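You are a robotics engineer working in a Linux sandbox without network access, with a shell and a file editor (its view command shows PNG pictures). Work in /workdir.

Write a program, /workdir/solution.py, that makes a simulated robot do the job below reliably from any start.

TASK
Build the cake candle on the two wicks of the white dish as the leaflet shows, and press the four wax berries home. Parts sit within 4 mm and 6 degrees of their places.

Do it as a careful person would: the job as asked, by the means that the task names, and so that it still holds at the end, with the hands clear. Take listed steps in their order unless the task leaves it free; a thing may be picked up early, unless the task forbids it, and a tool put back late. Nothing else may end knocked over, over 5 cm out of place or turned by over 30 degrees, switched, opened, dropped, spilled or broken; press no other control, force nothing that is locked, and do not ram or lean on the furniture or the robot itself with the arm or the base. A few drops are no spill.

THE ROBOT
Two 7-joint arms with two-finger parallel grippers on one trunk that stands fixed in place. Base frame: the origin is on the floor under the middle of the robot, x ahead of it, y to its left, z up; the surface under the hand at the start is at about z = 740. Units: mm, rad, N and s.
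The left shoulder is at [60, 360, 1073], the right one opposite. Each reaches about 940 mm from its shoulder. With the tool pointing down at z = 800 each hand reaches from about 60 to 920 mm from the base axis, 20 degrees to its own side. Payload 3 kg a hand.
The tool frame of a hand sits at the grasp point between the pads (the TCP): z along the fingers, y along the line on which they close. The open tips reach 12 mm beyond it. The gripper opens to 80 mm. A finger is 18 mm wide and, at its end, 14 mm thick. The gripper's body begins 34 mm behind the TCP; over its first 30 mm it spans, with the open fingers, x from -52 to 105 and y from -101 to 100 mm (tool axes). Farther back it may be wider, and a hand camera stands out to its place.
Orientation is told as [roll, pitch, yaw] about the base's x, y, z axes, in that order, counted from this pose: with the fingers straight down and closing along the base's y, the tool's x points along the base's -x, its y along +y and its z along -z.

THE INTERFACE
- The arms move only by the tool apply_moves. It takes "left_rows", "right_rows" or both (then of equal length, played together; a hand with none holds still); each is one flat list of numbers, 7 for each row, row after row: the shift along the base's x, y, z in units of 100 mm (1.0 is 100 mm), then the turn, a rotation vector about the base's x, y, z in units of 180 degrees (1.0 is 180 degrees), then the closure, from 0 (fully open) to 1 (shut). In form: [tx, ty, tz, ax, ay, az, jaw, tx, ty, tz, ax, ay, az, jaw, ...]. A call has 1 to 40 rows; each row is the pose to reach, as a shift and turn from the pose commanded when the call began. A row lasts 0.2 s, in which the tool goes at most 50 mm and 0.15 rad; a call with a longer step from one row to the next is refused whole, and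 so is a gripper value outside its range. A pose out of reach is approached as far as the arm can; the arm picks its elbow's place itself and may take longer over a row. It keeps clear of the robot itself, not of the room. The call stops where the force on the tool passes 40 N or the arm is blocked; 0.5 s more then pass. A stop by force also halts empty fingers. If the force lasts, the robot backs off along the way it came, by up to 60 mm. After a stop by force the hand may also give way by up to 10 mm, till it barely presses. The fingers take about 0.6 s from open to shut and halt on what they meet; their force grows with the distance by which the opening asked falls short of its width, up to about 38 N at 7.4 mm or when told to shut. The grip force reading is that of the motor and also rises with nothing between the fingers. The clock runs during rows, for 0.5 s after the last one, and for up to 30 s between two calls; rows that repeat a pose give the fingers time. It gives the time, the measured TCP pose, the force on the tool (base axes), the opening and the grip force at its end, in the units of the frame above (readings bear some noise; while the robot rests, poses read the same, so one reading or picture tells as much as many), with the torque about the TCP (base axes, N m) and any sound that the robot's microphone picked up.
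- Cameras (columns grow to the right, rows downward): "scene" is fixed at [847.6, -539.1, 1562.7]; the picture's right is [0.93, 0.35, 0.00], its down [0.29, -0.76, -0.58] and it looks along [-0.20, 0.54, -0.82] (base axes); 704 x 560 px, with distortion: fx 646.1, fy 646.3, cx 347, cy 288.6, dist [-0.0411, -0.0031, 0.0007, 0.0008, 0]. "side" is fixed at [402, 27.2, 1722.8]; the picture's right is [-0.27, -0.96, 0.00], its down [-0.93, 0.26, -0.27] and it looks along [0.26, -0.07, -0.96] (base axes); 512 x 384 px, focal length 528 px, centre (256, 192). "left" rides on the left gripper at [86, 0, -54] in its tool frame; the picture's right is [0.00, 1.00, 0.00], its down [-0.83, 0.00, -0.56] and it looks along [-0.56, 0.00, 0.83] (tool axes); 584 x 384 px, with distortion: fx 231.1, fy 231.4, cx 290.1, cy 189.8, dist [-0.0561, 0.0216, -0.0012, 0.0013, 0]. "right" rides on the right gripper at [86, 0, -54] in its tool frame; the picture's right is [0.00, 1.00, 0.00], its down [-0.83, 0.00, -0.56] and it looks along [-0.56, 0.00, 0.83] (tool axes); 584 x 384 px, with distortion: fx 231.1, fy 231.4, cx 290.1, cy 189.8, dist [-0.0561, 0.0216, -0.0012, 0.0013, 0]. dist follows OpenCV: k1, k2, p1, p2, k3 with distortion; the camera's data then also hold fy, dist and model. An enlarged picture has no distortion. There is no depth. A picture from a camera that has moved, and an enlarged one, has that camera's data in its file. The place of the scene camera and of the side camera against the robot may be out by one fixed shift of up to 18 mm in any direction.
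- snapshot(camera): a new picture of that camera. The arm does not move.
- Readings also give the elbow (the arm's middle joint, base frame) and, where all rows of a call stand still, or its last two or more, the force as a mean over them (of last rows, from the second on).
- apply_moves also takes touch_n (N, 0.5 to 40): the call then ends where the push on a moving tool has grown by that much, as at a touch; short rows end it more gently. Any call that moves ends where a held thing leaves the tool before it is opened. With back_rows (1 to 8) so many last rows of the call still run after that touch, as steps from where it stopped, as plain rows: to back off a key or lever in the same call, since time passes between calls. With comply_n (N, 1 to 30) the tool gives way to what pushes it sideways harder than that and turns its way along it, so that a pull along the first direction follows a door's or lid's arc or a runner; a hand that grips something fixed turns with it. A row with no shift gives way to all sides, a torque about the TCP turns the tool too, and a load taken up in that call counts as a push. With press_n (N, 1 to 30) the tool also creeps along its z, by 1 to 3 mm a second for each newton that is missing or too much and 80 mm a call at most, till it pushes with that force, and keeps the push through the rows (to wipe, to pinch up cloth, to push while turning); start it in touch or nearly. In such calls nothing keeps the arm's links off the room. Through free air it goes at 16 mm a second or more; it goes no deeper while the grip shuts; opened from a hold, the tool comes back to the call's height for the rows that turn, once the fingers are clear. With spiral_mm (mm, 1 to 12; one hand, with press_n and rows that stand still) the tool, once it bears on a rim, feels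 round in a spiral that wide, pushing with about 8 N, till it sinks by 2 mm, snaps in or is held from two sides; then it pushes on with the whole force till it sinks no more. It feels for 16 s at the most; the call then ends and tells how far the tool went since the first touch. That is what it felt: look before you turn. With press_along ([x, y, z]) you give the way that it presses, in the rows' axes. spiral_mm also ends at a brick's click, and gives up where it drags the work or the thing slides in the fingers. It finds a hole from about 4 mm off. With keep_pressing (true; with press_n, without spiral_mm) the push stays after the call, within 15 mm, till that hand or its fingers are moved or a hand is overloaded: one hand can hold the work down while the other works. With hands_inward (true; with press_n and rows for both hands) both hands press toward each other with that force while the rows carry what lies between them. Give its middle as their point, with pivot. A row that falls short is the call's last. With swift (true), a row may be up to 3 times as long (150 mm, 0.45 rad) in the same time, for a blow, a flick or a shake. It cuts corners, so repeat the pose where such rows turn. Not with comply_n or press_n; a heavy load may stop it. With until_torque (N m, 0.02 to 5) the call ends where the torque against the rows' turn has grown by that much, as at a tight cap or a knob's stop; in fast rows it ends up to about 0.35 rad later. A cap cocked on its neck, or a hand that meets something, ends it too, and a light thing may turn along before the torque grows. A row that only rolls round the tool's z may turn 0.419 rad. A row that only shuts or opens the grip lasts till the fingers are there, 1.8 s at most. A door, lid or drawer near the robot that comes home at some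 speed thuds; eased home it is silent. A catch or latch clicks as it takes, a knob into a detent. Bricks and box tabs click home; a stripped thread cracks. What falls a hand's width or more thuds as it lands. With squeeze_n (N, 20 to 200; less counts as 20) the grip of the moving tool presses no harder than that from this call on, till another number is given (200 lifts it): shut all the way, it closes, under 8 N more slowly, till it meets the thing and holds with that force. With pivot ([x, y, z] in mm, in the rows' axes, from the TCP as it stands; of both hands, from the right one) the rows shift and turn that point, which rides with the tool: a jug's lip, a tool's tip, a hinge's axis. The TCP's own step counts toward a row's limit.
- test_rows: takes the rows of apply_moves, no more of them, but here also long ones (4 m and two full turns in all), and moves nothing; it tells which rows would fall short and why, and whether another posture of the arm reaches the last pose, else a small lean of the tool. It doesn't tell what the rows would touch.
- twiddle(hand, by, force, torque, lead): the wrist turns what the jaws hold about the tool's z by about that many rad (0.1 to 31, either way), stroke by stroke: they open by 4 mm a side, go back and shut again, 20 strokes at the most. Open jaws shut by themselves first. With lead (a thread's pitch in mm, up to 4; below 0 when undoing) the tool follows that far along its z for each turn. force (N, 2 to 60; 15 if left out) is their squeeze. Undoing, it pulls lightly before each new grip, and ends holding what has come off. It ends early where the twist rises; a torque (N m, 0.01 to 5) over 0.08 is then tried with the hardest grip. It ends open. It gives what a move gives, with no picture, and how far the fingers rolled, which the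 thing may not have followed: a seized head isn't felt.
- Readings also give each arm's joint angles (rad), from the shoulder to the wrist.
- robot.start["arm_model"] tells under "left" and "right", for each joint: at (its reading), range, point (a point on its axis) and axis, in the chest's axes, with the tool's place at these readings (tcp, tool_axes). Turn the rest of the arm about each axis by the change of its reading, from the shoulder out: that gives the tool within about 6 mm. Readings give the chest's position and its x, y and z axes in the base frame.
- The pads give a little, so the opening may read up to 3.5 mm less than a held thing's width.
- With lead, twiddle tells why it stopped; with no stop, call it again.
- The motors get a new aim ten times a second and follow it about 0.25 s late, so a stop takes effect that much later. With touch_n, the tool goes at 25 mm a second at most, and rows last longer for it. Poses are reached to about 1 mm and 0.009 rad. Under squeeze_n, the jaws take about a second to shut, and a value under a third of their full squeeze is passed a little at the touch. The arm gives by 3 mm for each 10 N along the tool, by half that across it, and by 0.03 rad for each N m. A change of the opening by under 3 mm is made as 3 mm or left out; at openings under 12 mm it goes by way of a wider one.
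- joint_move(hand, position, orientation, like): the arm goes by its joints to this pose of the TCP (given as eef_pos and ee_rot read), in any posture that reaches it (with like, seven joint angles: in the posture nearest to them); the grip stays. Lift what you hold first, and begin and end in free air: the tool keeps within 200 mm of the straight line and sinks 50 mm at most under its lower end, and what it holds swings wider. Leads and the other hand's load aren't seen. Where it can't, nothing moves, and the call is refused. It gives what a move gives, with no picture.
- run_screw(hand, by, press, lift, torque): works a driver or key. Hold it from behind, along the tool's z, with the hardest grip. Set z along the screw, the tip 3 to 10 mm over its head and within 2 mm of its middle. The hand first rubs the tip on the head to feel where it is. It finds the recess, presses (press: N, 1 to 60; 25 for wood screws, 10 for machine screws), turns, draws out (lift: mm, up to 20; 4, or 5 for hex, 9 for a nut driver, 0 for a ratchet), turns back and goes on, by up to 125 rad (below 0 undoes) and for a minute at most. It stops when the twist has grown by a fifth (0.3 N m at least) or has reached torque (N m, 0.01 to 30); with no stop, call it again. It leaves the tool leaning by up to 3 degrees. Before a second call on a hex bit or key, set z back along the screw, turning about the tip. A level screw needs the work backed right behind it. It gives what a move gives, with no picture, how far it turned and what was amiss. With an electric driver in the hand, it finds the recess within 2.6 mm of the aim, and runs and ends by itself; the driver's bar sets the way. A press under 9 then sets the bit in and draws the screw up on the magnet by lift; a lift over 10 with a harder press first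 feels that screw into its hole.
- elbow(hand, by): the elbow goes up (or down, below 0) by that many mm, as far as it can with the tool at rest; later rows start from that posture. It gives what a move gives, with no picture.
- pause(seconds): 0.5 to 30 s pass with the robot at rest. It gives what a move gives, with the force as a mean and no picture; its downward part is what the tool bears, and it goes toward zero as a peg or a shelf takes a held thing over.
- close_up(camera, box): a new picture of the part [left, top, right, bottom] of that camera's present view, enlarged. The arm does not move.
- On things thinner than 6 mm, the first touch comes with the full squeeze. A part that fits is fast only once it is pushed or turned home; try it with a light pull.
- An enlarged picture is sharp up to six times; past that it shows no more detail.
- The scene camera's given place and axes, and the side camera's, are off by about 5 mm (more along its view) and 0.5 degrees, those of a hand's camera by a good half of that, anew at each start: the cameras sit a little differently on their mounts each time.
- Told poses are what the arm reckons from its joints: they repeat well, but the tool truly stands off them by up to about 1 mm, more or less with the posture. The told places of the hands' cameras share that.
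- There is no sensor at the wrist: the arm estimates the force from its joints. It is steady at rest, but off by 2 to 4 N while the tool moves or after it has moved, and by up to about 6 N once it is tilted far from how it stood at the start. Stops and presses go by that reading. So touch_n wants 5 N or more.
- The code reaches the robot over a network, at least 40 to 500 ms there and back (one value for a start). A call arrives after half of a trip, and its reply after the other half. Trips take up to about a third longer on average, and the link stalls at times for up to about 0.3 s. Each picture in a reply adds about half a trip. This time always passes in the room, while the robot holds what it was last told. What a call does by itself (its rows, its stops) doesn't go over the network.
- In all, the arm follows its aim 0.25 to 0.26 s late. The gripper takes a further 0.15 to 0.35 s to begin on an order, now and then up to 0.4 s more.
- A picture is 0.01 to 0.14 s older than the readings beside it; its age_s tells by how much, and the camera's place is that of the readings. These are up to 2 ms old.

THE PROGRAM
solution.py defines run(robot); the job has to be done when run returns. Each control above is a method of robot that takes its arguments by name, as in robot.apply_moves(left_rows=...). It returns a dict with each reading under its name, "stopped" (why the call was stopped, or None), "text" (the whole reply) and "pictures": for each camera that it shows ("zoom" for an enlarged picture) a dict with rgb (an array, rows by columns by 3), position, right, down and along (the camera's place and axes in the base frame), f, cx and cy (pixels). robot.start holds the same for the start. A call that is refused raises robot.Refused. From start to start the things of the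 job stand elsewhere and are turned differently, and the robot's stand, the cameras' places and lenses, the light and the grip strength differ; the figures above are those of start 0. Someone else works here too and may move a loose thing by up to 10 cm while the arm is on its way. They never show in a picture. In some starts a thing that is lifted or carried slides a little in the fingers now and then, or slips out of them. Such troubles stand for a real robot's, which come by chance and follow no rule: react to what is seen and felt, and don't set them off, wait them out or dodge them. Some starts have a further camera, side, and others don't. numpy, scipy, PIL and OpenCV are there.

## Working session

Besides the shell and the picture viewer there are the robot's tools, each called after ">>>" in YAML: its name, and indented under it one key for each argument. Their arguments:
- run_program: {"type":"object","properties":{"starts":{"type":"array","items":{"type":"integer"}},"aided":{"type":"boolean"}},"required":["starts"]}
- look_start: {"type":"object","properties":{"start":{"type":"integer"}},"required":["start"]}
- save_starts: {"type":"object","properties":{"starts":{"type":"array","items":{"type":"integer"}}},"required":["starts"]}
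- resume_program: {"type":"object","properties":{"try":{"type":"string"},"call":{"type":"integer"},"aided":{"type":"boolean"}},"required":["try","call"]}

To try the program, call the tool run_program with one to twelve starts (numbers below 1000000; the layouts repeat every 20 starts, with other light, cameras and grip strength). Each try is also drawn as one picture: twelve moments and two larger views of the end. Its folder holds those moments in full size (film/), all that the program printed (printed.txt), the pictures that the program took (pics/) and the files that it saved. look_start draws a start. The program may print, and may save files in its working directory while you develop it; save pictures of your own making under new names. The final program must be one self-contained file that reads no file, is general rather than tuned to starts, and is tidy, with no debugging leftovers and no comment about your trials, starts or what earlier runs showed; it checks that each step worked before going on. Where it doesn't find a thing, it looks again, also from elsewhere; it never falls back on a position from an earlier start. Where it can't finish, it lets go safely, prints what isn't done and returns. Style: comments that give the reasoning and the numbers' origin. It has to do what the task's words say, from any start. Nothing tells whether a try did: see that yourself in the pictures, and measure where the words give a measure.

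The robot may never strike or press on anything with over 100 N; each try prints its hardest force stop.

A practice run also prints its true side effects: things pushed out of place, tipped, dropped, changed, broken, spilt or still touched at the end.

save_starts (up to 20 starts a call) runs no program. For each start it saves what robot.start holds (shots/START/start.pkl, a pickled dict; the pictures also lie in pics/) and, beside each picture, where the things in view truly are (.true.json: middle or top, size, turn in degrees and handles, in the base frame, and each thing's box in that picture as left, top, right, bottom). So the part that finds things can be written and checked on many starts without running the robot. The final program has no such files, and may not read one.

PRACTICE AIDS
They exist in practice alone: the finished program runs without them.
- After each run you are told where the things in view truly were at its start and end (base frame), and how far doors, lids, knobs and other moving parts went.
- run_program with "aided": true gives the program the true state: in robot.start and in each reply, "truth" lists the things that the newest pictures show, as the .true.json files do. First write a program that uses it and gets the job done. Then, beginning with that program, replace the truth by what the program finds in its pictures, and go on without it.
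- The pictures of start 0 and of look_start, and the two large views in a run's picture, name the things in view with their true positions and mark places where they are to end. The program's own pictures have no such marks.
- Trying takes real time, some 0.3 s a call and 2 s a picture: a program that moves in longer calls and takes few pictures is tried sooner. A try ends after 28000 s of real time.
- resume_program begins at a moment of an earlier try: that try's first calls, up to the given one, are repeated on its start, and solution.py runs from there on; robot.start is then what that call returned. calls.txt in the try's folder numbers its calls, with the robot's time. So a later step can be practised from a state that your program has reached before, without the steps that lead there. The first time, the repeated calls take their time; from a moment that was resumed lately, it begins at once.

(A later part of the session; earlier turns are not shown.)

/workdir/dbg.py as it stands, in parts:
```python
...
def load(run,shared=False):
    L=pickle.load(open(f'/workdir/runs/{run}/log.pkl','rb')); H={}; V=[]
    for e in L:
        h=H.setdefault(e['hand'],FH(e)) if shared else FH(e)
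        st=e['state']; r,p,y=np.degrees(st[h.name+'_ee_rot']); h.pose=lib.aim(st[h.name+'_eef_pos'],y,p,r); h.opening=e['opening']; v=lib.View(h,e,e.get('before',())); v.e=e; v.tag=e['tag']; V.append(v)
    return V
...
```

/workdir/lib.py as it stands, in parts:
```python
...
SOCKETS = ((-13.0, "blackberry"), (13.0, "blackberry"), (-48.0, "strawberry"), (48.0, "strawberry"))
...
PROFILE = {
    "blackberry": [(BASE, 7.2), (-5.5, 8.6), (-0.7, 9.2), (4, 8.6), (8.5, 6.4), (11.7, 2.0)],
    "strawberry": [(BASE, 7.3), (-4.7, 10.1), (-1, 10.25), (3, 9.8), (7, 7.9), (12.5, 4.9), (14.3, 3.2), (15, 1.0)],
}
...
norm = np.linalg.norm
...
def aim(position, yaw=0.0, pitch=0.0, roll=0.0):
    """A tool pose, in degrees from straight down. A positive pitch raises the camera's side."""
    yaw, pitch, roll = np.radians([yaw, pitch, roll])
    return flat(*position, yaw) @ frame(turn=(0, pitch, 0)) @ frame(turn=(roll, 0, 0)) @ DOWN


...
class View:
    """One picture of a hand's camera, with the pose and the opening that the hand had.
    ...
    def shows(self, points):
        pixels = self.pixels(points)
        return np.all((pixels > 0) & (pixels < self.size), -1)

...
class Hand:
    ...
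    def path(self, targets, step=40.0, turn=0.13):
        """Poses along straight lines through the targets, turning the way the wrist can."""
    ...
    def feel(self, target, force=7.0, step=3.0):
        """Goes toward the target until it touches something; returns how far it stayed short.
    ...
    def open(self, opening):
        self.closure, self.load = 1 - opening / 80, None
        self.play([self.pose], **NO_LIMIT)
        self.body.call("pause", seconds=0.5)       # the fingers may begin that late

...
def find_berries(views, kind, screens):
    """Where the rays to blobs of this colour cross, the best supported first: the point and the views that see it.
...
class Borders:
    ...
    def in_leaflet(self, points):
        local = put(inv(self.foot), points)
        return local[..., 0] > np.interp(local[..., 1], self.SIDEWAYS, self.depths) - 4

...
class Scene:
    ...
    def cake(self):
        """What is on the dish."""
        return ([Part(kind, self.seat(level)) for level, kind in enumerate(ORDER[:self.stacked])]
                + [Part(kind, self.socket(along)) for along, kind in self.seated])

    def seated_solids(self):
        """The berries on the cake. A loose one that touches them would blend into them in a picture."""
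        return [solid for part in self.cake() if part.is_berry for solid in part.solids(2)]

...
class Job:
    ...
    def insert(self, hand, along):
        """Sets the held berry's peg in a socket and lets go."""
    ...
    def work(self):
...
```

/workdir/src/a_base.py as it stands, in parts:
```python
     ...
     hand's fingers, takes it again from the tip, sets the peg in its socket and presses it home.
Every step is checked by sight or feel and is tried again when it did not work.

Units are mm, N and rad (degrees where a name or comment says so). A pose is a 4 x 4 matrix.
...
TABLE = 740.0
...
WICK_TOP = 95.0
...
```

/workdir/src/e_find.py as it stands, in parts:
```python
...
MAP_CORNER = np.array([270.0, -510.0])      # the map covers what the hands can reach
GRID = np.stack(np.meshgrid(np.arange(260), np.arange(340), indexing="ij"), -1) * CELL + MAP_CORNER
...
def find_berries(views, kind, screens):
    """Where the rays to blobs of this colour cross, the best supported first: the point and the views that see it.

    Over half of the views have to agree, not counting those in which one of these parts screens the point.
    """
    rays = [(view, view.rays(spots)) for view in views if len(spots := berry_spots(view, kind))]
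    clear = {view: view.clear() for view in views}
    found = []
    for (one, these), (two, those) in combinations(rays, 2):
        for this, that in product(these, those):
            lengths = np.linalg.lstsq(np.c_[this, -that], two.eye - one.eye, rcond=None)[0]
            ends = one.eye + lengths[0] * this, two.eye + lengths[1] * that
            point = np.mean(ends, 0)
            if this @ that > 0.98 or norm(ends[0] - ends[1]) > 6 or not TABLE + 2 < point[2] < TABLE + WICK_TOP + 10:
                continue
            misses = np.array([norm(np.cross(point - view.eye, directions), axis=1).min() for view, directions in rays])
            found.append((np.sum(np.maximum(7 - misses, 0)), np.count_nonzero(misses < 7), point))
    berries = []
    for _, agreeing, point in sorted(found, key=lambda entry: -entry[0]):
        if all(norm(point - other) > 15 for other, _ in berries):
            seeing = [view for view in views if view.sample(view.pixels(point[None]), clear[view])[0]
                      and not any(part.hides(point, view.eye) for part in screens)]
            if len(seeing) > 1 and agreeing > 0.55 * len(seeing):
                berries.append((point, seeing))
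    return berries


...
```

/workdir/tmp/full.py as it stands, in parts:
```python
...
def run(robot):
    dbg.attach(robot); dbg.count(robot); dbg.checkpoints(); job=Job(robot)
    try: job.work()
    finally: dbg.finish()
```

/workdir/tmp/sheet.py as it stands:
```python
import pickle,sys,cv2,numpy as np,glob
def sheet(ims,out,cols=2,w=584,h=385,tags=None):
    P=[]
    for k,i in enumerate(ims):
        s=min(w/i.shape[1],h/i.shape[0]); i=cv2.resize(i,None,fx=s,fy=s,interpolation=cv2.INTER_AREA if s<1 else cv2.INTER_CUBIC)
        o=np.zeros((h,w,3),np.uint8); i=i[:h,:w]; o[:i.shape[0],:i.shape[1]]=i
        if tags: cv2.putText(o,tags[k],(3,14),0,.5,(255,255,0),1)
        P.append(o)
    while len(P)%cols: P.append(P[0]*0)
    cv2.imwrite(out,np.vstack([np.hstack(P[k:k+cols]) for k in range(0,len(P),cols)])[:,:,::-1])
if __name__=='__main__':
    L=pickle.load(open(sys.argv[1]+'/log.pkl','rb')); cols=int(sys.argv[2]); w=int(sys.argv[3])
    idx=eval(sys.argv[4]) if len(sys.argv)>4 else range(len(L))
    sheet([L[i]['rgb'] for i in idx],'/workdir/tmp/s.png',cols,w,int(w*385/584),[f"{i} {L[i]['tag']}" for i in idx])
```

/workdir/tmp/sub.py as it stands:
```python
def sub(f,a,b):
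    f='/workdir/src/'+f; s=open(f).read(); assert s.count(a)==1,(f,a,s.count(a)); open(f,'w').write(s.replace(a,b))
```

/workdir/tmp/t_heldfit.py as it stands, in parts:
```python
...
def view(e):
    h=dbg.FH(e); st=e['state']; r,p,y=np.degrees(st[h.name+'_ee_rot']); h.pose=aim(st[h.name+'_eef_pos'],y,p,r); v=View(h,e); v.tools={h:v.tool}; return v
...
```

```bash
cd /workdir; cat > tmp/t_berries.py <<'EOF'
import sys,pickle,glob,re,os; sys.path.insert(0,'/workdir'); sys.path.insert(0,'/workdir/tmp')
from lib import *; import dbg, lib
def mk(e,job):
    h=dbg.FH(e); st=e['state']; r,p,y=np.degrees(st[h.name+'_ee_rot']); h.pose=lib.aim(st[h.name+'_eef_pos'],y,p,r)
    real=[x for x in job.hands if x.name==h.name][0]; h.mount=real.mount; h.wood=real.wood
    return lib.View(h,e)
def one(run):
    try: L=pickle.load(open(f'runs/{run}/log.pkl','rb')); notes=open(f'runs/{run}/notes.txt').read().split('\n')
    except Exception as e: return
    lastsurvey=None
    for l in notes:
        w=l.split()
        if len(w)>2 and w[2]=='leaflet': lastsurvey=int(w[0])
        if len(w)>3 and w[2]=='>>' and w[3] in('add_layer','add_berry') and lastsurvey==int(w[0]):
            lastsurvey=None
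            try: job=pickle.load(open(f'runs/{run}/state_{w[1][1:]}.pkl','rb'))
            except Exception as e: continue
            sc=job.scene; old=[p for p in sc.loose if p.is_berry]
            if not hasattr(sc,'blocks'): sc.blocks=[]
            views=[mk(e,job) for e in L[int(w[0])-9:int(w[0])+1]]
            for v in views: v.before=sc.seated_solids()
            new=[]
            for kind in PROFILE:
                found=[e[0] for e in find_berries(views,kind,sc.blocks+sc.cake()) if not sc.borders.in_leaflet(e[0])]
                wanted=sum(e[1]==kind and e not in sc.seated for e in SOCKETS); new+=[(kind,p) for p in found[:wanted]]
                if len(found)>wanted: print('  extra',run,w[1],kind,np.round(found[wanted:]).tolist())
            d=[min([norm(p.place-q) for k,q in new if k==p.kind],default=999) for p in old]
            print('BAD' if len(old)!=len(new) or max(d,default=0)>6 else 'ok',run,w[1],len(old),len(new),np.round(d,1).tolist(),flush=True)
for r in sorted(glob.glob('runs/0[45]*')): one(os.path.basename(r))
EOF
timeout 540 python tmp/t_berries.py > tmp/t_berries.out 2>&1; grep -c '^ok' tmp/t_berries.out; grep -v '^ok' tmp/t_berries.out | head -40; tail -1 tmp/t_berries.out
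```

```text
318
  extra 042_start70 c26 blackberry [[611.0, -696.0, 751.0]]
  extra 042_start70 c26 strawberry [[642.0, -584.0, 755.0]]
BAD 042_start74 c584 3 3 [7.8, 2.1, 0.3]
  extra 042_start82 c26 blackberry [[600.0, -535.0, 756.0], [661.0, -648.0, 753.0]]
  extra 042_start83 c26 blackberry [[609.0, -693.0, 752.0]]
  extra 042_start83 c26 strawberry [[642.0, -588.0, 752.0]]
  extra 042_start83 c58 blackberry [[549.0, -583.0, 754.0], [610.0, -693.0, 751.0]]
  extra 042_start83 c58 strawberry [[641.0, -581.0, 758.0]]
  extra 042_start83 c255 blackberry [[548.0, -589.0, 751.0], [609.0, -697.0, 749.0]]
  extra 042_start83 c255 strawberry [[642.0, -586.0, 754.0]]
  extra 042_start87 c26 blackberry [[600.0, -543.0, 747.0]]
  extra 042_start88 c26 strawberry [[521.0, 359.0, 750.0]]
  extra 047_start105 c84 strawberry [[619.0, 117.0, 762.0]]
  extra 047_start95 c26 strawberry [[432.0, -119.0, 766.0]]
  extra 049_start83 c26 blackberry [[611.0, -696.0, 749.0]]
  extra 049_start83 c26 strawberry [[643.0, -587.0, 751.0]]
  extra 049_start83 c73 blackberry [[551.0, -584.0, 754.0], [611.0, -690.0, 752.0]]
  extra 049_start83 c73 strawberry [[642.0, -582.0, 755.0]]
  extra 049_start83 c99 blackberry [[612.0, -690.0, 752.0], [551.0, -583.0, 755.0]]
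  extra 049_start83 c99 strawberry [[644.0, -587.0, 752.0]]
  extra 049_start83 c123 blackberry [[550.0, -586.0, 753.0], [611.0, -696.0, 749.0]]
  extra 049_start83 c123 strawberry [[642.0, -582.0, 757.0]]
  extra 049_start83 c148 blackberry [[611.0, -692.0, 752.0]]
  extra 049_start83 c148 strawberry [[642.0, -580.0, 758.0]]
  extra 049_start87 c26 blackberry [[600.0, -539.0, 750.0], [661.0, -658.0, 746.0]]
  extra 049_start87 c26 strawberry [[757.0, 244.0, 762.0], [618.0, -658.0, 746.0]]
  extra 049_start87 c70 blackberry [[600.0, -543.0, 747.0]]
  extra 049_start87 c96 blackberry [[600.0, -540.0, 750.0]]
  extra 049_start87 c120 blackberry [[600.0, -540.0, 749.0], [661.0, -659.0, 745.0]]
  extra 049_start87 c120 strawberry [[618.0, -661.0, 744.0]]
  extra 049_start87 c144 blackberry [[660.0, -662.0, 742.0], [599.0, -538.0, 752.0]]
  extra 049_start87 c144 strawberry [[617.0, -663.0, 742.0]]
  extra 050_start81 c494 strawberry [[676.0, -172.0, 765.0]]
  extra 050_start83 c26 blackberry [[610.0, -703.0, 745.0], [548.0, -591.0, 749.0]]
  extra 050_start83 c26 strawberry [[644.0, -591.0, 749.0]]
  extra 050_start83 c68 blackberry [[549.0, -588.0, 752.0], [610.0, -702.0, 746.0]]
  extra 050_start83 c68 strawberry [[643.0, -586.0, 752.0]]
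  extra 050_start83 c117 blackberry [[612.0, -701.0, 746.0]]
  extra 050_start83 c117 strawberry [[644.0, -589.0, 750.0]]
  extra 050_start83 c188 blackberry [[549.0, -588.0, 751.0], [610.0, -693.0, 750.0]]
ok 057_start121 c586 3 3 [1.0, 2.0, 0.4]
```

```bash
cd /workdir; grep BAD tmp/t_berries.out; python - <<'EOF'
import re,ast
for l in open('tmp/t_berries.out'):
    if 'extra' in l:
        p=ast.literal_eval(l[l.index('['):]); q=[x for x in p if abs(x[1])<520]
        if q: print(l[:l.index('[')],q)
EOF
python - <<'EOF'
import json,glob
ys=[]
for f in sorted(glob.glob('/workdir/shots/*/pics/*scene.true.json')+glob.glob('/workdir/shots/*/*scene.true.json')):
    d=json.load(open(f)); t=d if isinstance(d,list) else d.get('things',d)
    break
print(f,str(d)[:600])
EOF
python tmp/sheet.py runs/049_start83 2 584 "[5,9]"
```

```text
BAD 042_start74 c584 3 3 [7.8, 2.1, 0.3]
BAD 056_start121 c562 2 3 [0.3, 0.4]
BAD 056_start121 c586 2 3 [1.4, 1.1]
BAD 056_start121 c611 3 3 [10.1, 1.6, 1.3]
BAD 056_start121 c648 2 3 [1.2, 1.3]
BAD 056_start121 c672 2 3 [1.3, 1.1]
BAD 056_start121 c801 2 3 [2.6, 0.5]
BAD 056_start121 c1045 1 2 [0.3]
BAD 056_start123 c1052 1 1 [9.2]
  extra 042_start88 c26 strawberry  [[521.0, 359.0, 750.0]]
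  extra 047_start105 c84 strawberry  [[619.0, 117.0, 762.0]]
  extra 047_start95 c26 strawberry  [[432.0, -119.0, 766.0]]
  extra 049_start87 c26 strawberry  [[757.0, 244.0, 762.0]]
  extra 050_start81 c494 strawberry  [[676.0, -172.0, 765.0]]
  extra 050_start87 c26 strawberry  [[757.0, 245.0, 761.0]]
  extra 053_start115 c202 blackberry  [[673.0, -183.0, 760.0]]
  extra 053_start115 c342 blackberry  [[673.0, -183.0, 759.0]]
  extra 053_start115 c711 strawberry  [[429.0, -118.0, 763.0]]
  extra 053_start116 c2340 strawberry  [[519.0, 359.0, 753.0]]
  extra 055_start117 c360 strawberry  [[521.0, 394.0, 761.0]]
  extra 056_start121 c562 strawberry  [[670.0, -174.0, 765.0]]
  extra 056_start121 c648 strawberry  [[670.0, -175.0, 763.0]]
  extra 056_start121 c672 strawberry  [[670.0, -176.0, 762.0]]
  extra 056_start122 c1037 strawberry  [[707.0, 132.0, 766.0]]
  extra 056_start122 c1076 strawberry  [[705.0, 133.0, 758.0]]
  extra 056_start123 c58 strawberry  [[786.0, 15.0, 825.0]]
  extra 056_start123 c822 strawberry  [[786.0, 16.0, 825.0]]
  extra 056_start123 c1052 strawberry  [[786.0, 15.0, 825.0]]
  extra 057_start121 c586 strawberry  [[670.0, -176.0, 763.0]]
/workdir/shots/0/pics/000_scene.true.json {'time_s': 0.0, 'things': [{'name': 'wicked cake dish', 'centre': [635.0, -15.0, 787.0], 'size': [162.0, 88.0, 95.0], 'yaw': -90.0, 'tilt': 0, 'foot_top_z': [740.0, 835.0], 'box': [299, 238, 389, 341]}, {'name': 'brown wax sponge', 'centre': [675.0, 143.0, 747.0], 'size': [120.0, 50.0, 14.0], 'yaw': -164.0, 'tilt': 0, 'foot_top_z': [740.0, 754.0], 'box': [365, 207, 439, 239]}, {'name': 'wax cream layer', 'centre': [677.0, -152.0, 745.0], 'size': [120.0, 50.0, 10.0], 'yaw': -174.0, 'tilt': 0, 'foot_top_z': [740.0, 750.0], 'box': [294, 348, 383, 398]}, {'name': 'pink wax sponge',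 'centre': [466.
```

View /workdir/tmp/s.png

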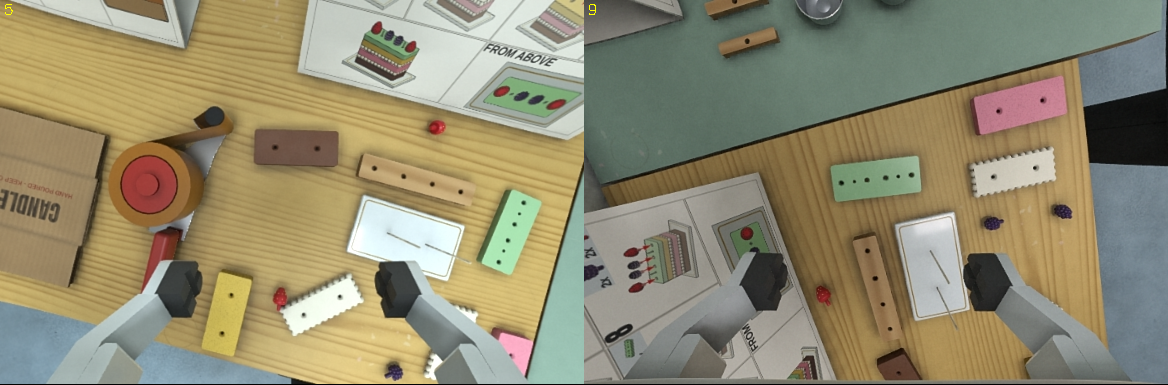

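```bash
cd /workdir; python - <<'EOF'
import sys; sys.path.insert(0,'tmp')
from sub import sub
sub('e_find.py','''            if this @ that > 0.98 or norm(ends[0] - ends[1]) > 6 or not TABLE + 2 < point[2] < TABLE + WICK_TOP + 10:
                continue
            misses = np.array([norm(np.cross(point - view.eye, directions), axis=1).min() for view, directions in rays])
            found.append((np.sum(np.maximum(7 - misses, 0)), np.count_nonzero(misses < 7), point))
''','''            on_map = np.all((point > (*MAP_CORNER, TABLE + 2)) & (point < (*GRID[-1, -1], TABLE + WICK_TOP + 10)))
            if on_map and this @ that < 0.98 and norm(ends[0] - ends[1]) < 6:
                misses = np.array([norm(np.cross(point - view.eye, directions), axis=1).min() for view, directions in rays])
                found.append((np.sum(np.maximum(7 - misses, 0)), np.count_nonzero(misses < 7), point))
''')
sub('a_base.py','''Every step is checked by sight or feel and is tried again when it did not work.
''','''Every step is checked by sight or feel. When one did not work, the table is surveyed afresh and the
job goes on from what shows. A part that lies awkwardly is first slid, laid flat or turned over.
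''')
EOF
./build.sh; sed 's/job=Job(robot)/job=Job(robot); job.searching=True/' tmp/full.py > solution.py; cat solution.py
```

```text
import sys; sys.path.insert(0,'/workdir')
from lib import *
import dbg
def run(robot):
    dbg.attach(robot); dbg.count(robot); dbg.checkpoints(); job=Job(robot); job.searching=True
    try: job.work()
    finally: dbg.finish()
```

>>> run_program:
  starts: [130,131]

```text
start 130: the program ran to its end; ended at 954 s after 713 calls; force stops 0; side effects: none; picture: runs/058_start130/film.png
truly, at the start (base frame, mm): wicked cake dish middle [599.0, 48.0, 787.0], turned -89.0 degrees; brown wax sponge middle [653.0, 251.0, 747.0], turned 21.0 degrees; wax cream layer middle [469.0, -6.0, 745.0], turned 167.0 degrees; pink wax sponge middle [453.0, -112.0, 747.0], turned -8.0 degrees; wax cream layer middle [392.0, 258.0, 745.0], turned -87.0 degrees; yellow wax sponge middle [454.0, 107.0, 747.0], turned -42.0 degrees; green wax icing middle [613.0, -148.0, 746.0], turned 112.0 degrees; wax strawberry middle [760.0, 137.0, 750.0], turned 62.0 degrees; wax blackberry middle [471.0, 275.0, 749.0], turned -74.0 degrees; wax blackberry middle [735.0, -101.0, 749.0], turned -159.0 degrees; wax strawberry middle [514.0, 278.0, 750.0], turned -159.0 degrees; red tape gun middle [553.0, 426.0, 769.0], turned 0.0 degrees; unwicked tin middle [570.0, -308.0, 753.0], turned -90.0 degrees; unwicked tin middle [662.0, -308.0, 753.0], turned -90.0 degrees; unwicked tin middle [570.0, -400.0, 753.0], turned -90.0 degrees; wick bar middle [767.0, -288.0, 745.0], turned 0.0 degrees
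truly, at the end (base frame, mm): wicked cake dish middle [600.0, 48.0, 787.0], turned -89.0 degrees; brown wax sponge middle [600.0, 49.0, 756.0], turned -89.0 degrees; wax cream layer middle [600.0, 47.0, 768.0], turned -89.0 degrees; pink wax sponge middle [600.0, 49.0, 780.0], turned 91.0 degrees; wax cream layer middle [600.0, 48.0, 792.0], turned -89.0 degrees; yellow wax sponge middle [600.0, 49.0, 804.0], turned -90.0 degrees; green wax icing middle [600.0, 49.0, 816.0], turned 89.0 degrees; wax strawberry middle [599.0, 1.0, 829.0], turned 43.0 degrees; wax blackberry middle [600.0, 62.0, 827.0], turned -106.0 degrees; wax blackberry middle [599.0, 36.0, 827.0], turned -91.0 degrees; wax strawberry middle [600.0, 97.0, 829.0], turned -136.0 degrees; red tape gun middle [553.0, 426.0, 769.0], turned 0.0 degrees; unwicked tin middle [570.0, -400.0, 753.0], turned -90.0 degrees; unwicked tin middle [570.0, -308.0, 753.0], turned -90.0 degrees; unwicked tin middle [662.0, -400.0, 753.0], turned -90.0 degrees; unwicked tin middle [662.0, -308.0, 753.0], turned -90.0 degrees
truly, parts that move: brown carton right bottom flap turns from 90 (shut) to 0 (open) degrees: -0 at the start, -0 to -0 on the way, -0 at the end; brown carton right wall turns from 90 (shut) to 0 (open) degrees: 2 at the start, 2 to 2 on the way, 2 at the end; brown carton right top flap turns from 90 (shut) to 0 (open) degrees: -0 at the start, -0 to -0 on the way, -0 at the end; brown carton back wall turns from 90 (shut) to 0 (open) degrees: 178 at the start, 178 to 178 on the way, 178 at the end; brown carton back bottom flap turns from 90 (shut) to 0 (open) degrees: 0 at the start, 0 to 0 on the way, 0 at the end
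Starting afresh: the fingers met something on their way round the cream.
The cake candle is built and its berries are home.

start 131: the program ran to its end; ended at 944 s after 634 calls; force stops 0; side effects: none; picture: runs/058_start131/film.png
truly, at the start (base frame, mm): wicked cake dish middle [602.0, -98.0, 787.0], turned -94.0 degrees; brown wax sponge middle [701.0, 109.0, 747.0], turned -123.0 degrees; wax cream layer middle [448.0, -189.0, 745.0], turned 1.0 degrees; pink wax sponge middle [476.0, -267.0, 747.0], turned 4.0 degrees; wax cream layer middle [474.0, 51.0, 745.0], turned 0.0 degrees; yellow wax sponge middle [473.0, 140.0, 747.0], turned 4.0 degrees; green wax icing middle [687.0, -290.0, 746.0], turned 121.0 degrees; wax strawberry middle [499.0, -106.0, 750.0], turned 88.0 degrees; wax blackberry middle [599.0, 60.0, 749.0], turned 100.0 degrees; wax blackberry middle [743.0, -52.0, 749.0], turned 43.0 degrees; wax strawberry middle [498.0, -3.0, 750.0], turned 85.0 degrees; red tape gun middle [553.0, 276.0, 769.0], turned 0.0 degrees; unwicked tin middle [570.0, -458.0, 753.0], turned -90.0 degrees; unwicked tin middle [662.0, -458.0, 753.0], turned -90.0 degrees; berry block middle [690.0, -65.0, 748.0], turned -90.0 degrees; unwicked tin middle [570.0, -550.0, 753.0], turned -90.0 degrees
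truly, at the end (base frame, mm): wicked cake dish middle [602.0, -98.0, 787.0], turned -94.0 degrees; brown wax sponge middle [603.0, -98.0, 756.0], turned 87.0 degrees; wax cream layer middle [603.0, -97.0, 768.0], turned -93.0 degrees; pink wax sponge middle [603.0, -98.0, 780.0], turned -94.0 degrees; wax cream layer middle [602.0, -99.0, 792.0], turned 86.0 degrees; yellow wax sponge middle [601.0, -97.0, 804.0], turned 86.0 degrees; green wax icing middle [602.0, -97.0, 816.0], turned 87.0 degrees; wax strawberry middle [600.0, -145.0, 829.0], turned -138.0 degrees; wax blackberry middle [603.0, -84.0, 827.0], turned 82.0 degrees; wax blackberry middle [602.0, -110.0, 827.0], turned 103.0 degrees; wax strawberry middle [605.0, -49.0, 829.0], turned 69.0 degrees; brown carton back wall middle [520.0, 485.0, 750.0], turned to 178.0 degrees (shut 90.0, open 0.0); brown carton back bottom flap middle [436.0, 485.0, 750.0], turned to 0.0 degrees (shut 90.0, open 0.0); brown carton right wall middle [520.0, 455.0, 744.0], turned to 2.0 degrees (shut 90.0, open 0.0); brown carton right bottom flap middle [440.0, 455.0, 744.0], turned to -0.0 degrees (shut 90.0, open 0.0); unwicked tin middle [570.0, -458.0, 753.0], turned -90.0 degrees
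truly, parts that move: brown carton back wall turns from 90 (shut) to 0 (open) degrees: 178 at the start, 178 to 178 on the way, 178 at the end; brown carton back bottom flap turns from 90 (shut) to 0 (open) degrees: 0 at the start, 0 to 0 on the way, 0 at the end; brown carton right bottom flap turns from 90 (shut) to 0 (open) degrees: -0 at the start, -0 to -0 on the way, -0 at the end; brown carton right wall turns from 90 (shut) to 0 (open) degrees: 2 at the start, 2 to 2 on the way, 2 at the end; brown carton back top flap turns from 90 (shut) to 0 (open) degrees: 0 at the start, 0 to 0 on the way, 0 at the end; brown carton right top flap turns from 90 (shut) to 0 (open) degrees: -0 at the start, -0 to -0 on the way, -0 at the end
The cake candle is built and its berries are home.
```

```bash
cd /workdir; grep -n -B8 -A12 TROUBLE runs/058_start130/notes.txt | cut -c1-260 | grep -v -E ' (slab|face|leaflet) '
```

```text
28-20 c52 >> thread left
29-21 c56 held [0.47 0.32 -0.41] [-0.00 -0.19 0.02] 1.00
30-21 c56 dish [599.5 48.7 740.0] [0.15 0.00] 1.00
31-21 c58 thread 30 0.92 [1.40 0.60 -1.30] [0 0] 3.14
33-22 c62 >> add_layer
34-23 c71 measure cream [469.4 -7.05 739.9] [1.74 0.03] 0.00 0.77
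35-23 c71 grasp right 0.33 False [469.4 -7.05 754.4] [0.00 0.00 0.00] [8.39 2.39]
36:23 c73 TROUBLE the fingers met something on their way round the cream
44-33 c101 layer cream 1 [448.9 16.9 743.1] [-0.98 0.20 -0.00] [-0.01 -0.02 1.00] 0.99 True
45-33 c101 layer pink 1 [452.5 -111.7 739.8] [-0.99 0.14 -0.00] [-0.00 -0.00 1.00] 0.99 True
46-33 c101 layer cream 1 [391.8 258.1 742.5] [-0.04 1.00 -0.00] [-0.04 -0.00 1.00] 0.98 True
47-33 c101 layer yellow 1 [453.6 107.7 740.3] [-0.74 0.67 -0.00] [-0.01 -0.01 1.00] 0.99 True
48-33 c101 layer green 1 [613.0 -148.4 740.7] [-0.38 0.92 0.00] [0.01 0.00 1.00] 0.99 True
```

```bash
cd /workdir; cp tmp/full.py solution.py; rm -rf runs/00* runs/01* runs/02* runs/03*
```

```text
(no output)
```

>>> run_program:
  starts: [132,133,134,135,136,137,138,139,140,141,142,143]

```text
start 132: the program ran to its end; ended at 1022 s after 726 calls; force stops 0; side effects: none; picture: runs/059_start132/film.png
truly, at the start (base frame, mm): wicked cake dish middle [699.0, 55.0, 787.0], turned -81.0 degrees; brown wax sponge middle [750.0, 213.0, 747.0], turned -1.0 degrees; wax cream layer middle [536.0, -63.0, 745.0], turned -40.0 degrees; pink wax sponge middle [471.0, -211.0, 747.0], turned -137.0 degrees; wax cream layer middle [531.0, 118.0, 745.0], turned 1.0 degrees; yellow wax sponge middle [547.0, 234.0, 747.0], turned 1.0 degrees; green wax icing middle [830.0, -135.0, 746.0], turned 46.0 degrees; wax strawberry middle [872.0, 192.0, 750.0], turned -3.0 degrees; wax blackberry middle [728.0, 278.0, 749.0], turned 7.0 degrees; wax blackberry middle [579.0, 46.0, 749.0], turned -5.0 degrees; wax strawberry middle [853.0, 69.0, 750.0], turned 9.0 degrees; red tape gun middle [653.0, 376.0, 769.0], turned 0.0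 degrees; unwicked tin middle [670.0, -358.0, 753.0], turned -90.0 degrees; unwicked tin middle [762.0, -358.0, 753.0], turned -90.0 degrees; unwicked tin middle [670.0, -450.0, 753.0], turned -90.0 degrees; berry block middle [790.0, 35.0, 748.0], turned -90.0 degrees
truly, at the end (base frame, mm): wicked cake dish middle [699.0, 55.0, 787.0], turned -82.0 degrees; brown wax sponge middle [699.0, 55.0, 756.0], turned -82.0 degrees; wax cream layer middle [700.0, 55.0, 792.0], turned 99.0 degrees; pink wax sponge middle [699.0, 55.0, 780.0], turned -81.0 degrees; wax cream layer middle [700.0, 55.0, 768.0], turned 98.0 degrees; yellow wax sponge middle [700.0, 54.0, 804.0], turned -82.0 degrees; green wax icing middle [700.0, 55.0, 816.0], turned 98.0 degrees; wax strawberry middle [693.0, 103.0, 829.0], turned 24.0 degrees; wax blackberry middle [698.0, 68.0, 827.0], turned 114.0 degrees; wax blackberry middle [702.0, 42.0, 827.0], turned 114.0 degrees; wax strawberry middle [707.0, 8.0, 829.0], turned -110.0 degrees; brown carton back bottom flap middle [536.0, 585.0, 750.0], turned to 0.0 degrees (shut 90.0, open 0.0); red tape gun middle [653.0, 376.0, 769.0], turned 0.0 degrees; unwicked tin middle [670.0, -450.0, 753.0], turned -90.0 degrees; unwicked tin middle [670.0, -358.0, 753.0], turned -90.0 degrees; brown carton back wall middle [620.0, 585.0, 750.0], turned to 178.0 degrees (shut 90.0, open 0.0)
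truly, parts that move: brown carton right bottom flap turns from 90 (shut) to 0 (open) degrees: -0 at the start, -0 to -0 on the way, -0 at the end; brown carton back bottom flap turns from 90 (shut) to 0 (open) degrees: 0 at the start, 0 to 0 on the way, 0 at the end; brown carton right wall turns from 90 (shut) to 0 (open) degrees: 2 at the start, 2 to 2 on the way, 2 at the end; brown carton back wall turns from 90 (shut) to 0 (open) degrees: 178 at the start, 178 to 178 on the way, 178 at the end; brown carton right top flap turns from 90 (shut) to 0 (open) degrees: -0 at the start, -0 to -0 on the way, -0 at the end; brown carton back top flap turns from 90 (shut) to 0 (open) degrees: 0 at the start, 0 to 0 on the way, 0 at the end
The cake candle is built and its berries are home.

start 133: the program ran to its end; ended at 919 s after 635 calls; force stops 0; side effects: none; picture: runs/059_start133/film.png
truly, at the start (base frame, mm): wicked cake dish middle [595.0, 47.0, 787.0], turned -90.0 degrees; brown wax sponge middle [679.0, 202.0, 747.0], turned -8.0 degrees; wax cream layer middle [438.0, -96.0, 745.0], turned 0.0 degrees; pink wax sponge middle [559.0, -213.0, 747.0], turned -47.0 degrees; wax cream layer middle [428.0, 61.0, 745.0], turned 28.0 degrees; yellow wax sponge middle [502.0, 221.0, 747.0], turned -92.0 degrees; green wax icing middle [693.0, -128.0, 746.0], turned 49.0 degrees; wax strawberry middle [552.0, -95.0, 750.0], turned -88.0 degrees; wax blackberry middle [388.0, -28.0, 749.0], turned -73.0 degrees; wax blackberry middle [493.0, -27.0, 749.0], turned 76.0 degrees; wax strawberry middle [727.0, 277.0, 750.0], turned 29.0 degrees; red tape gun middle [554.0, 375.0, 769.0], turned 0.0 degrees; unwicked tin middle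 [662.0, -358.0, 753.0], turned -90.0 degrees; unwicked tin middle [570.0, -358.0, 753.0], turned -90.0 degrees; wick bar middle [767.0, -338.0, 745.0], turned 0.0 degrees; wick bar middle [767.0, -386.0, 745.0], turned 0.0 degrees
truly, at the end (base frame, mm): wicked cake dish middle [595.0, 47.0, 787.0], turned -90.0 degrees; brown wax sponge middle [595.0, 47.0, 756.0], turned 90.0 degrees; wax cream layer middle [594.0, 46.0, 792.0], turned -89.0 degrees; pink wax sponge middle [595.0, 47.0, 780.0], turned 90.0 degrees; wax cream layer middle [594.0, 47.0, 768.0], turned 90.0 degrees; yellow wax sponge middle [595.0, 46.0, 804.0], turned -89.0 degrees; green wax icing middle [595.0, 47.0, 816.0], turned 91.0 degrees; wax strawberry middle [596.0, -1.0, 829.0], turned 44.0 degrees; wax blackberry middle [595.0, 60.0, 827.0], turned -89.0 degrees; wax blackberry middle [595.0, 34.0, 827.0], turned 104.0 degrees; wax strawberry middle [595.0, 95.0, 829.0], turned 58.0 degrees; red tape gun middle [554.0, 375.0, 769.0], turned 0.0 degrees; unwicked tin middle [570.0, -450.0, 753.0], turned -90.0 degrees; unwicked tin middle [570.0, -358.0, 753.0], turned -90.0 degrees; brown carton right wall middle [520.0, 555.0, 744.0], turned to 2.0 degrees (shut 90.0, open 0.0); brown carton right bottom flap middle [440.0, 555.0, 744.0], turned to -0.0 degrees (shut 90.0, open 0.0)
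truly, parts that move: brown carton right bottom flap turns from 90 (shut) to 0 (open) degrees: -0 at the start, -0 to -0 on the way, -0 at the end; brown carton right wall turns from 90 (shut) to 0 (open) degrees: 2 at the start, 2 to 2 on the way, 2 at the end; brown carton right top flap turns from 90 (shut) to 0 (open) degrees: -0 at the start, -0 to -0 on the way, -0 at the end; brown carton back wall turns from 90 (shut) to 0 (open) degrees: 178 at the start, 178 to 178 on the way, 178 at the end; brown carton back bottom flap turns from 90 (shut) to 0 (open) degrees: 0 at the start, 0 to 0 on the way, 0 at the end
Starting afresh: the cream is not where it was.
The cake candle is built and its berries are home.

start 134: the program ran to its end; ended at 1207 s after 840 calls; force stops 0; side effects: none; picture: runs/059_start134/film.png
truly, at the start (base frame, mm): wicked cake dish middle [635.0, 35.0, 787.0], turned -90.0 degrees; brown wax sponge middle [693.0, 227.0, 747.0], turned 153.0 degrees; wax cream layer middle [762.0, -189.0, 745.0], turned -136.0 degrees; pink wax sponge middle [566.0, -127.0, 747.0], turned 101.0 degrees; wax cream layer middle [537.0, 163.0, 745.0], turned -1.0 degrees; yellow wax sponge middle [530.0, 253.0, 747.0], turned -15.0 degrees; green wax icing middle [498.0, 18.0, 746.0], turned 162.0 degrees; wax strawberry middle [548.0, 94.0, 750.0], turned -143.0 degrees; wax blackberry middle [742.0, -89.0, 749.0], turned -29.0 degrees; wax blackberry middle [833.0, -99.0, 749.0], turned -127.0 degrees; wax strawberry middle [790.0, 45.0, 750.0], turned 7.0 degrees; unwicked tin middle [620.0, -358.0, 753.0], turned -90.0 degrees; red tape gun middle [603.0, 376.0, 769.0], turned 0.0 degrees; unwicked tin middle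 [712.0, -358.0, 753.0], turned -90.0 degrees; berry block middle [740.0, 35.0, 748.0], turned -90.0 degrees; unwicked tin middle [620.0, -450.0, 753.0], turned -90.0 degrees
truly, at the end (base frame, mm): wicked cake dish middle [636.0, 35.0, 787.0], turned -90.0 degrees; brown wax sponge middle [636.0, 34.0, 756.0], turned 90.0 degrees; wax cream layer middle [637.0, 35.0, 792.0], turned -91.0 degrees; pink wax sponge middle [637.0, 34.0, 780.0], turned 90.0 degrees; wax cream layer middle [637.0, 35.0, 768.0], turned -91.0 degrees; yellow wax sponge middle [637.0, 34.0, 804.0], turned -90.0 degrees; green wax icing middle [636.0, 34.0, 816.0], turned -90.0 degrees; wax strawberry middle [636.0, -14.0, 829.0], turned -136.0 degrees; wax blackberry middle [636.0, 21.0, 827.0], turned -90.0 degrees; wax blackberry middle [636.0, 47.0, 827.0], turned 75.0 degrees; wax strawberry middle [636.0, 82.0, 829.0], turned 75.0 degrees; red tape gun middle [603.0, 376.0, 769.0], turned 0.0 degrees; unwicked tin middle [620.0, -450.0, 753.0], turned -90.0 degrees; unwicked tin middle [620.0, -358.0, 753.0], turned -90.0 degrees; brown carton back bottom flap middle [486.0, 585.0, 750.0], turned to 0.0 degrees (shut 90.0, open 0.0); brown carton back wall middle [570.0, 585.0, 750.0], turned to 178.0 degrees (shut 90.0, open 0.0)
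truly, parts that move: brown carton right bottom flap turns from 90 (shut) to 0 (open) degrees: -0 at the start, -0 to -0 on the way, -0 at the end; brown carton back bottom flap turns from 90 (shut) to 0 (open) degrees: 0 at the start, 0 to 0 on the way, 0 at the end; brown carton right wall turns from 90 (shut) to 0 (open) degrees: 2 at the start, 2 to 2 on the way, 2 at the end; brown carton right top flap turns from 90 (shut) to 0 (open) degrees: -0 at the start, -0 to -0 on the way, -0 at the end; brown carton back wall turns from 90 (shut) to 0 (open) degrees: 178 at the start, 178 to 178 on the way, 178 at the end; brown carton back top flap turns from 90 (shut) to 0 (open) degrees: 0 at the start, 0 to 0 on the way, 0 at the end
Starting afresh: the cream is not where it was.
Starting afresh: the right hand fell short by 1 mm and 0.00 rad (stopped in row 3 (right hand): the held thing left the tool; the commanded pose is now the measured one).
Starting afresh: there is no room to take the blackberry.
The cake candle is built and its berries are home.

start 135: the program ran to its end; ended at 883 s after 665 calls; force stops 0; side effects: none; picture: runs/059_start135/film.png
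truly, at the start (base frame, mm): wicked cake dish middle [560.0, -33.0, 787.0], turned 121.0 degrees; brown wax sponge middle [608.0, 121.0, 747.0], turned 2.0 degrees; wax cream layer middle [464.0, -174.0, 745.0], turned 1.0 degrees; pink wax sponge middle [461.0, -261.0, 747.0], turned 0.0 degrees; wax cream layer middle [411.0, 0.0, 745.0], turned -74.0 degrees; yellow wax sponge middle [450.0, 130.0, 747.0], turned 16.0 degrees; green wax icing middle [593.0, -234.0, 746.0], turned -83.0 degrees; wax strawberry middle [421.0, -117.0, 750.0], turned -50.0 degrees; wax blackberry middle [696.0, -254.0, 749.0], turned -14.0 degrees; wax blackberry middle [675.0, -196.0, 749.0], turned 71.0 degrees; wax strawberry middle [720.0, 146.0, 750.0], turned 40.0 degrees; red tape gun middle [554.0, 275.0, 769.0], turned 0.0 degrees; berry block middle [690.0, -65.0, 748.0], turned -90.0 degrees; unwicked tin middle [570.0, -458.0, 753.0], turned -90.0 degrees; cake candle leaflet middle [880.0, -20.0, 873.0], turned -85.0 degrees; unwicked tin middle [662.0, -458.0, 753.0], turned -90.0 degrees
truly, at the end (base frame, mm): wicked cake dish middle [559.0, -33.0, 787.0], turned 121.0 degrees; brown wax sponge middle [560.0, -34.0, 756.0], turned -58.0 degrees; wax cream layer middle [559.0, -34.0, 792.0], turned -59.0 degrees; pink wax sponge middle [560.0, -33.0, 780.0], turned -59.0 degrees; wax cream layer middle [560.0, -33.0, 768.0], turned -59.0 degrees; yellow wax sponge middle [560.0, -34.0, 804.0], turned 121.0 degrees; green wax icing middle [560.0, -33.0, 816.0], turned -59.0 degrees; wax strawberry middle [585.0, -75.0, 829.0], turned 76.0 degrees; wax blackberry middle [554.0, -22.0, 827.0], turned -59.0 degrees; wax blackberry middle [567.0, -45.0, 827.0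], turned -59.0 degrees; wax strawberry middle [536.0, 8.0, 829.0], turned -75.0 degrees; brown carton back wall middle [520.0, 485.0, 750.0], turned to 178.0 degrees (shut 90.0, open 0.0); brown carton back bottom flap middle [436.0, 485.0, 750.0], turned to 0.0 degrees (shut 90.0, open 0.0); brown carton right bottom flap middle [440.0, 455.0, 744.0], turned to -0.0 degrees (shut 90.0, open 0.0); brown carton right wall middle [520.0, 455.0, 744.0], turned to 2.0 degrees (shut 90.0, open 0.0); unwicked tin middle [570.0, -458.0, 753.0], turned -90.0 degrees
truly, parts that move: brown carton back wall turns from 90 (shut) to 0 (open) degrees: 178 at the start, 178 to 178 on the way, 178 at the end; brown carton back bottom flap turns from 90 (shut) to 0 (open) degrees: 0 at the start, 0 to 0 on the way, 0 at the end; brown carton right bottom flap turns from 90 (shut) to 0 (open) degrees: -0 at the start, -0 to -0 on the way, -0 at the end; brown carton right wall turns from 90 (shut) to 0 (open) degrees: 2 at the start, 2 to 2 on the way, 2 at the end; brown carton back top flap turns from 90 (shut) to 0 (open) degrees: 0 at the start, 0 to 0 on the way, 0 at the end; brown carton right top flap turns from 90 (shut) to 0 (open) degrees: -0 at the start, -0 to -0 on the way, -0 at the end
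Starting afresh: the left hand fell short by 56 mm and 0.02 rad (stopped in row 4 (left hand): the held thing left the tool; the commanded pose is now the measured one).
The cake candle is built and its berries are home.

start 136: the program ran to its end; ended at 1193 s after 831 calls; force stops 0; side effects: none; picture: runs/059_start136/film.png
truly, at the start (base frame, mm): wicked cake dish middle [459.0, 60.0, 787.0], turned 175.0 degrees; brown wax sponge middle [611.0, 216.0, 747.0], turned -168.0 degrees; wax cream layer middle [502.0, -65.0, 745.0], turned -16.0 degrees; pink wax sponge middle [434.0, -171.0, 747.0], turned 177.0 degrees; wax cream layer middle [431.0, 157.0, 745.0], turned -4.0 degrees; yellow wax sponge middle [440.0, 261.0, 747.0], turned 4.0 degrees; green wax icing middle [638.0, -155.0, 746.0], turned 172.0 degrees; wax strawberry middle [584.0, 91.0, 750.0], turned 47.0 degrees; wax blackberry middle [766.0, -39.0, 749.0], turned -86.0 degrees; wax blackberry middle [534.0, -99.0, 759.0], turned 102.0 degrees; wax strawberry middle [627.0, -72.0, 750.0], turned 84.0 degrees; red tape gun middle [553.0, 376.0, 769.0], turned 0.0 degrees; unwicked tin middle [662.0, -358.0, 753.0], turned -90.0 degrees; unwicked tin middle [570.0, -358.0, 753.0], turned -90.0 degrees; berry block middle [690.0, 35.0, 748.0], turned -90.0 degrees; wick bar middle [767.0, -338.0, 745.0], turned 0.0 degrees
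truly, at the end (base frame, mm): wicked cake dish middle [459.0, 61.0, 787.0], turned 175.0 degrees; brown wax sponge middle [458.0, 62.0, 756.0], turned 175.0 degrees; wax cream layer middle [460.0, 62.0, 792.0], turned -5.0 degrees; pink wax sponge middle [459.0, 61.0, 780.0], turned 175.0 degrees; wax cream layer middle [459.0, 62.0, 768.0], turned -5.0 degrees; yellow wax sponge middle [460.0, 62.0, 804.0], turned 175.0 degrees; green wax icing middle [459.0, 61.0, 816.0], turned 174.0 degrees; wax strawberry middle [507.0, 57.0, 829.0], turned -51.0 degrees; wax blackberry middle [446.0, 63.0, 827.0], turned 69.0 degrees; wax blackberry middle [472.0, 60.0, 827.0], turned -20.0 degrees; wax strawberry middle [411.0, 66.0, 829.0], turned -34.0 degrees; red tape gun middle [553.0, 376.0, 769.0], turned 0.0 degrees; unwicked tin middle [570.0, -450.0, 753.0], turned -90.0 degrees; unwicked tin middle [570.0, -358.0, 753.0], turned -90.0 degrees; brown carton back wall middle [520.0, 585.0, 750.0], turned to 178.0 degrees (shut 90.0, open 0.0); brown carton back bottom flap middle [436.0, 585.0, 750.0], turned to 0.0 degrees (shut 90.0, open 0.0)
truly, parts that move: brown carton right wall turns from 90 (shut) to 0 (open) degrees: 2 at the start, 2 to 2 on the way, 2 at the end; brown carton right bottom flap turns from 90 (shut) to 0 (open) degrees: -0 at the start, -0 to -0 on the way, -0 at the end; brown carton right top flap turns from 90 (shut) to 0 (open) degrees: -0 at the start, -0 to -0 on the way, -0 at the end; brown carton back wall turns from 90 (shut) to 0 (open) degrees: 178 at the start, 178 to 178 on the way, 178 at the end; brown carton back bottom flap turns from 90 (shut) to 0 (open) degrees: 0 at the start, 0 to 0 on the way, 0 at the end; brown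 carton back top flap turns from 90 (shut) to 0 (open) degrees: 0 at the start, 0 to 0 on the way, 0 at the end
Starting afresh: the blackberry is not where it was.
The cake candle is built and its berries are home.

start 137: the program ran to its end; ended at 544 s after 308 calls; force stops 0; side effects: none; picture: runs/059_start137/film.png
truly, at the start (base frame, mm): wicked cake dish middle [599.0, 91.0, 787.0], turned -96.0 degrees; brown wax sponge middle [720.0, 277.0, 747.0], turned 62.0 degrees; wax cream layer middle [459.0, -43.0, 745.0], turned 1.0 degrees; pink wax sponge middle [433.0, -156.0, 747.0], turned 66.0 degrees; wax cream layer middle [436.0, 157.0, 745.0], turned 92.0 degrees; yellow wax sponge middle [483.0, 294.0, 747.0], turned 146.0 degrees; green wax icing middle [736.0, -110.0, 746.0], turned 154.0 degrees; wax strawberry middle [606.0, -56.0, 750.0], turned -162.0 degrees; wax blackberry middle [587.0, 261.0, 749.0], turned -147.0 degrees; wax blackberry middle [772.0, 15.0, 749.0], turned 75.0 degrees; wax strawberry middle [499.0, 82.0, 750.0], turned -140.0 degrees; unwicked tin middle [570.0, -308.0, 753.0], turned -90.0 degrees; unwicked tin middle [662.0, -308.0, 753.0], turned -90.0 degrees; unwicked tin middle [570.0, -400.0, 753.0], turned -90.0 degrees; red tape gun middle [554.0, 425.0, 769.0], turned 0.0 degrees; unwicked tin middle [662.0, -400.0, 753.0], turned -90.0 degrees
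truly, at the end (base frame, mm): wicked cake dish middle [599.0, 91.0, 787.0], turned -96.0 degrees; brown wax sponge middle [720.0, 277.0, 747.0], turned 62.0 degrees; wax cream layer middle [459.0, -43.0, 745.0], turned 1.0 degrees; pink wax sponge middle [433.0, -156.0, 747.0], turned 66.0 degrees; wax cream layer middle [436.0, 157.0, 745.0], turned 92.0 degrees; yellow wax sponge middle [483.0, 294.0, 747.0], turned 146.0 degrees; green wax icing middle [736.0, -110.0, 746.0], turned 154.0 degrees; wax strawberry middle [606.0, -56.0, 750.0], turned -162.0 degrees; wax blackberry middle [587.0, 261.0, 749.0], turned -147.0 degrees; wax blackberry middle [772.0, 15.0, 749.0], turned 75.0 degrees; wax strawberry middle [499.0, 82.0, 750.0], turned -140.0 degrees; red tape gun middle [554.0, 425.0, 769.0], turned 0.0 degrees; unwicked tin middle [570.0, -400.0, 753.0], turned -90.0 degrees; unwicked tin middle [570.0, -308.0, 753.0], turned -90.0 degrees; unwicked tin middle [662.0, -400.0, 753.0], turned -90.0 degrees; brown carton right bottom flap middle [440.0, 605.0, 744.0], turned to -0.0 degrees (shut 90.0, open 0.0)
truly, parts that move: brown carton right wall turns from 90 (shut) to 0 (open) degrees: 2 at the start, 2 to 2 on the way, 2 at the end; brown carton back wall turns from 90 (shut) to 0 (open) degrees: 178 at the start, 178 to 178 on the way, 178 at the end; brown carton right top flap turns from 90 (shut) to 0 (open) degrees: -0 at the start, -0 to -0 on the way, -0 at the end; brown carton right bottom flap turns from 90 (shut) to 0 (open) degrees: -0 at the start, -0 to -0 on the way, -0 at the end
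Starting afresh: the dish does not show.
Starting afresh: the dish does not show.
Starting afresh: the dish does not show.
Starting afresh: the dish does not show.
Starting afresh: the dish does not show.
Starting afresh: the dish does not show.
Starting afresh: the dish does not show.
Starting afresh: the dish does not show.
Not done: the brown layer, the cream layer, the pink layer, the cream layer, the yellow layer, the green layer, a blackberry, a blackberry, a strawberry, a strawberry.

start 138: the program ran to its end; ended at 1012 s after 751 calls; force stops 0; side effects: none; picture: runs/059_start138/film.png
truly, at the start (base frame, mm): wicked cake dish middle [589.0, 57.0, 787.0], turned -92.0 degrees; brown wax sponge middle [693.0, 204.0, 747.0], turned 80.0 degrees; wax cream layer middle [466.0, -96.0, 745.0], turned -7.0 degrees; pink wax sponge middle [461.0, -207.0, 747.0], turned -104.0 degrees; wax cream layer middle [498.0, 203.0, 745.0], turned -5.0 degrees; yellow wax sponge middle [423.0, 82.0, 747.0], turned 106.0 degrees; green wax icing middle [694.0, -161.0, 746.0], turned -57.0 degrees; wax strawberry middle [394.0, -80.0, 750.0], turned -176.0 degrees; wax blackberry middle [583.0, -78.0, 749.0], turned 159.0 degrees; wax blackberry middle [492.0, 115.0, 749.0], turned 106.0 degrees; wax strawberry middle [768.0, -22.0, 750.0], turned 20.0 degrees; red tape gun middle [554.0, 375.0, 769.0], turned 0.0 degrees; unwicked tin middle [570.0, -358.0, 753.0], turned -90.0 degrees; unwicked tin middle [662.0, -358.0, 753.0], turned -90.0 degrees; unwicked tin middle [570.0, -450.0, 753.0], turned -90.0 degrees; brown carton right top flap middle [600.0, 555.0, 744.0], turned to -0.0 degrees (shut 90.0, open 0.0)
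truly, at the end (base frame, mm): wicked cake dish middle [589.0, 57.0, 787.0], turned -92.0 degrees; brown wax sponge middle [589.0, 58.0, 756.0], turned 88.0 degrees; wax cream layer middle [590.0, 57.0, 792.0], turned 88.0 degrees; pink wax sponge middle [590.0, 57.0, 780.0], turned -92.0 degrees; wax cream layer middle [590.0, 57.0, 768.0], turned 88.0 degrees; yellow wax sponge middle [589.0, 57.0, 804.0], turned 88.0 degrees; green wax icing middle [590.0, 57.0, 816.0], turned -92.0 degrees; wax strawberry middle [591.0, 105.0, 829.0], turned -75.0 degrees; wax blackberry middle [590.0, 70.0, 827.0], turned 73.0 degrees; wax blackberry middle [589.0, 44.0, 827.0], turned 73.0 degrees; wax strawberry middle [588.0, 9.0, 829.0], turned 42.0 degrees; red tape gun middle [554.0, 375.0, 769.0], turned 0.0 degrees; unwicked tin middle [570.0, -450.0, 753.0], turned -90.0 degrees; unwicked tin middle [570.0, -358.0, 753.0], turned -90.0 degrees; brown carton back wall middle [520.0, 585.0, 750.0], turned to 178.0 degrees (shut 90.0, open 0.0); brown carton back bottom flap middle [436.0, 585.0, 750.0], turned to 0.0 degrees (shut 90.0, open 0.0)
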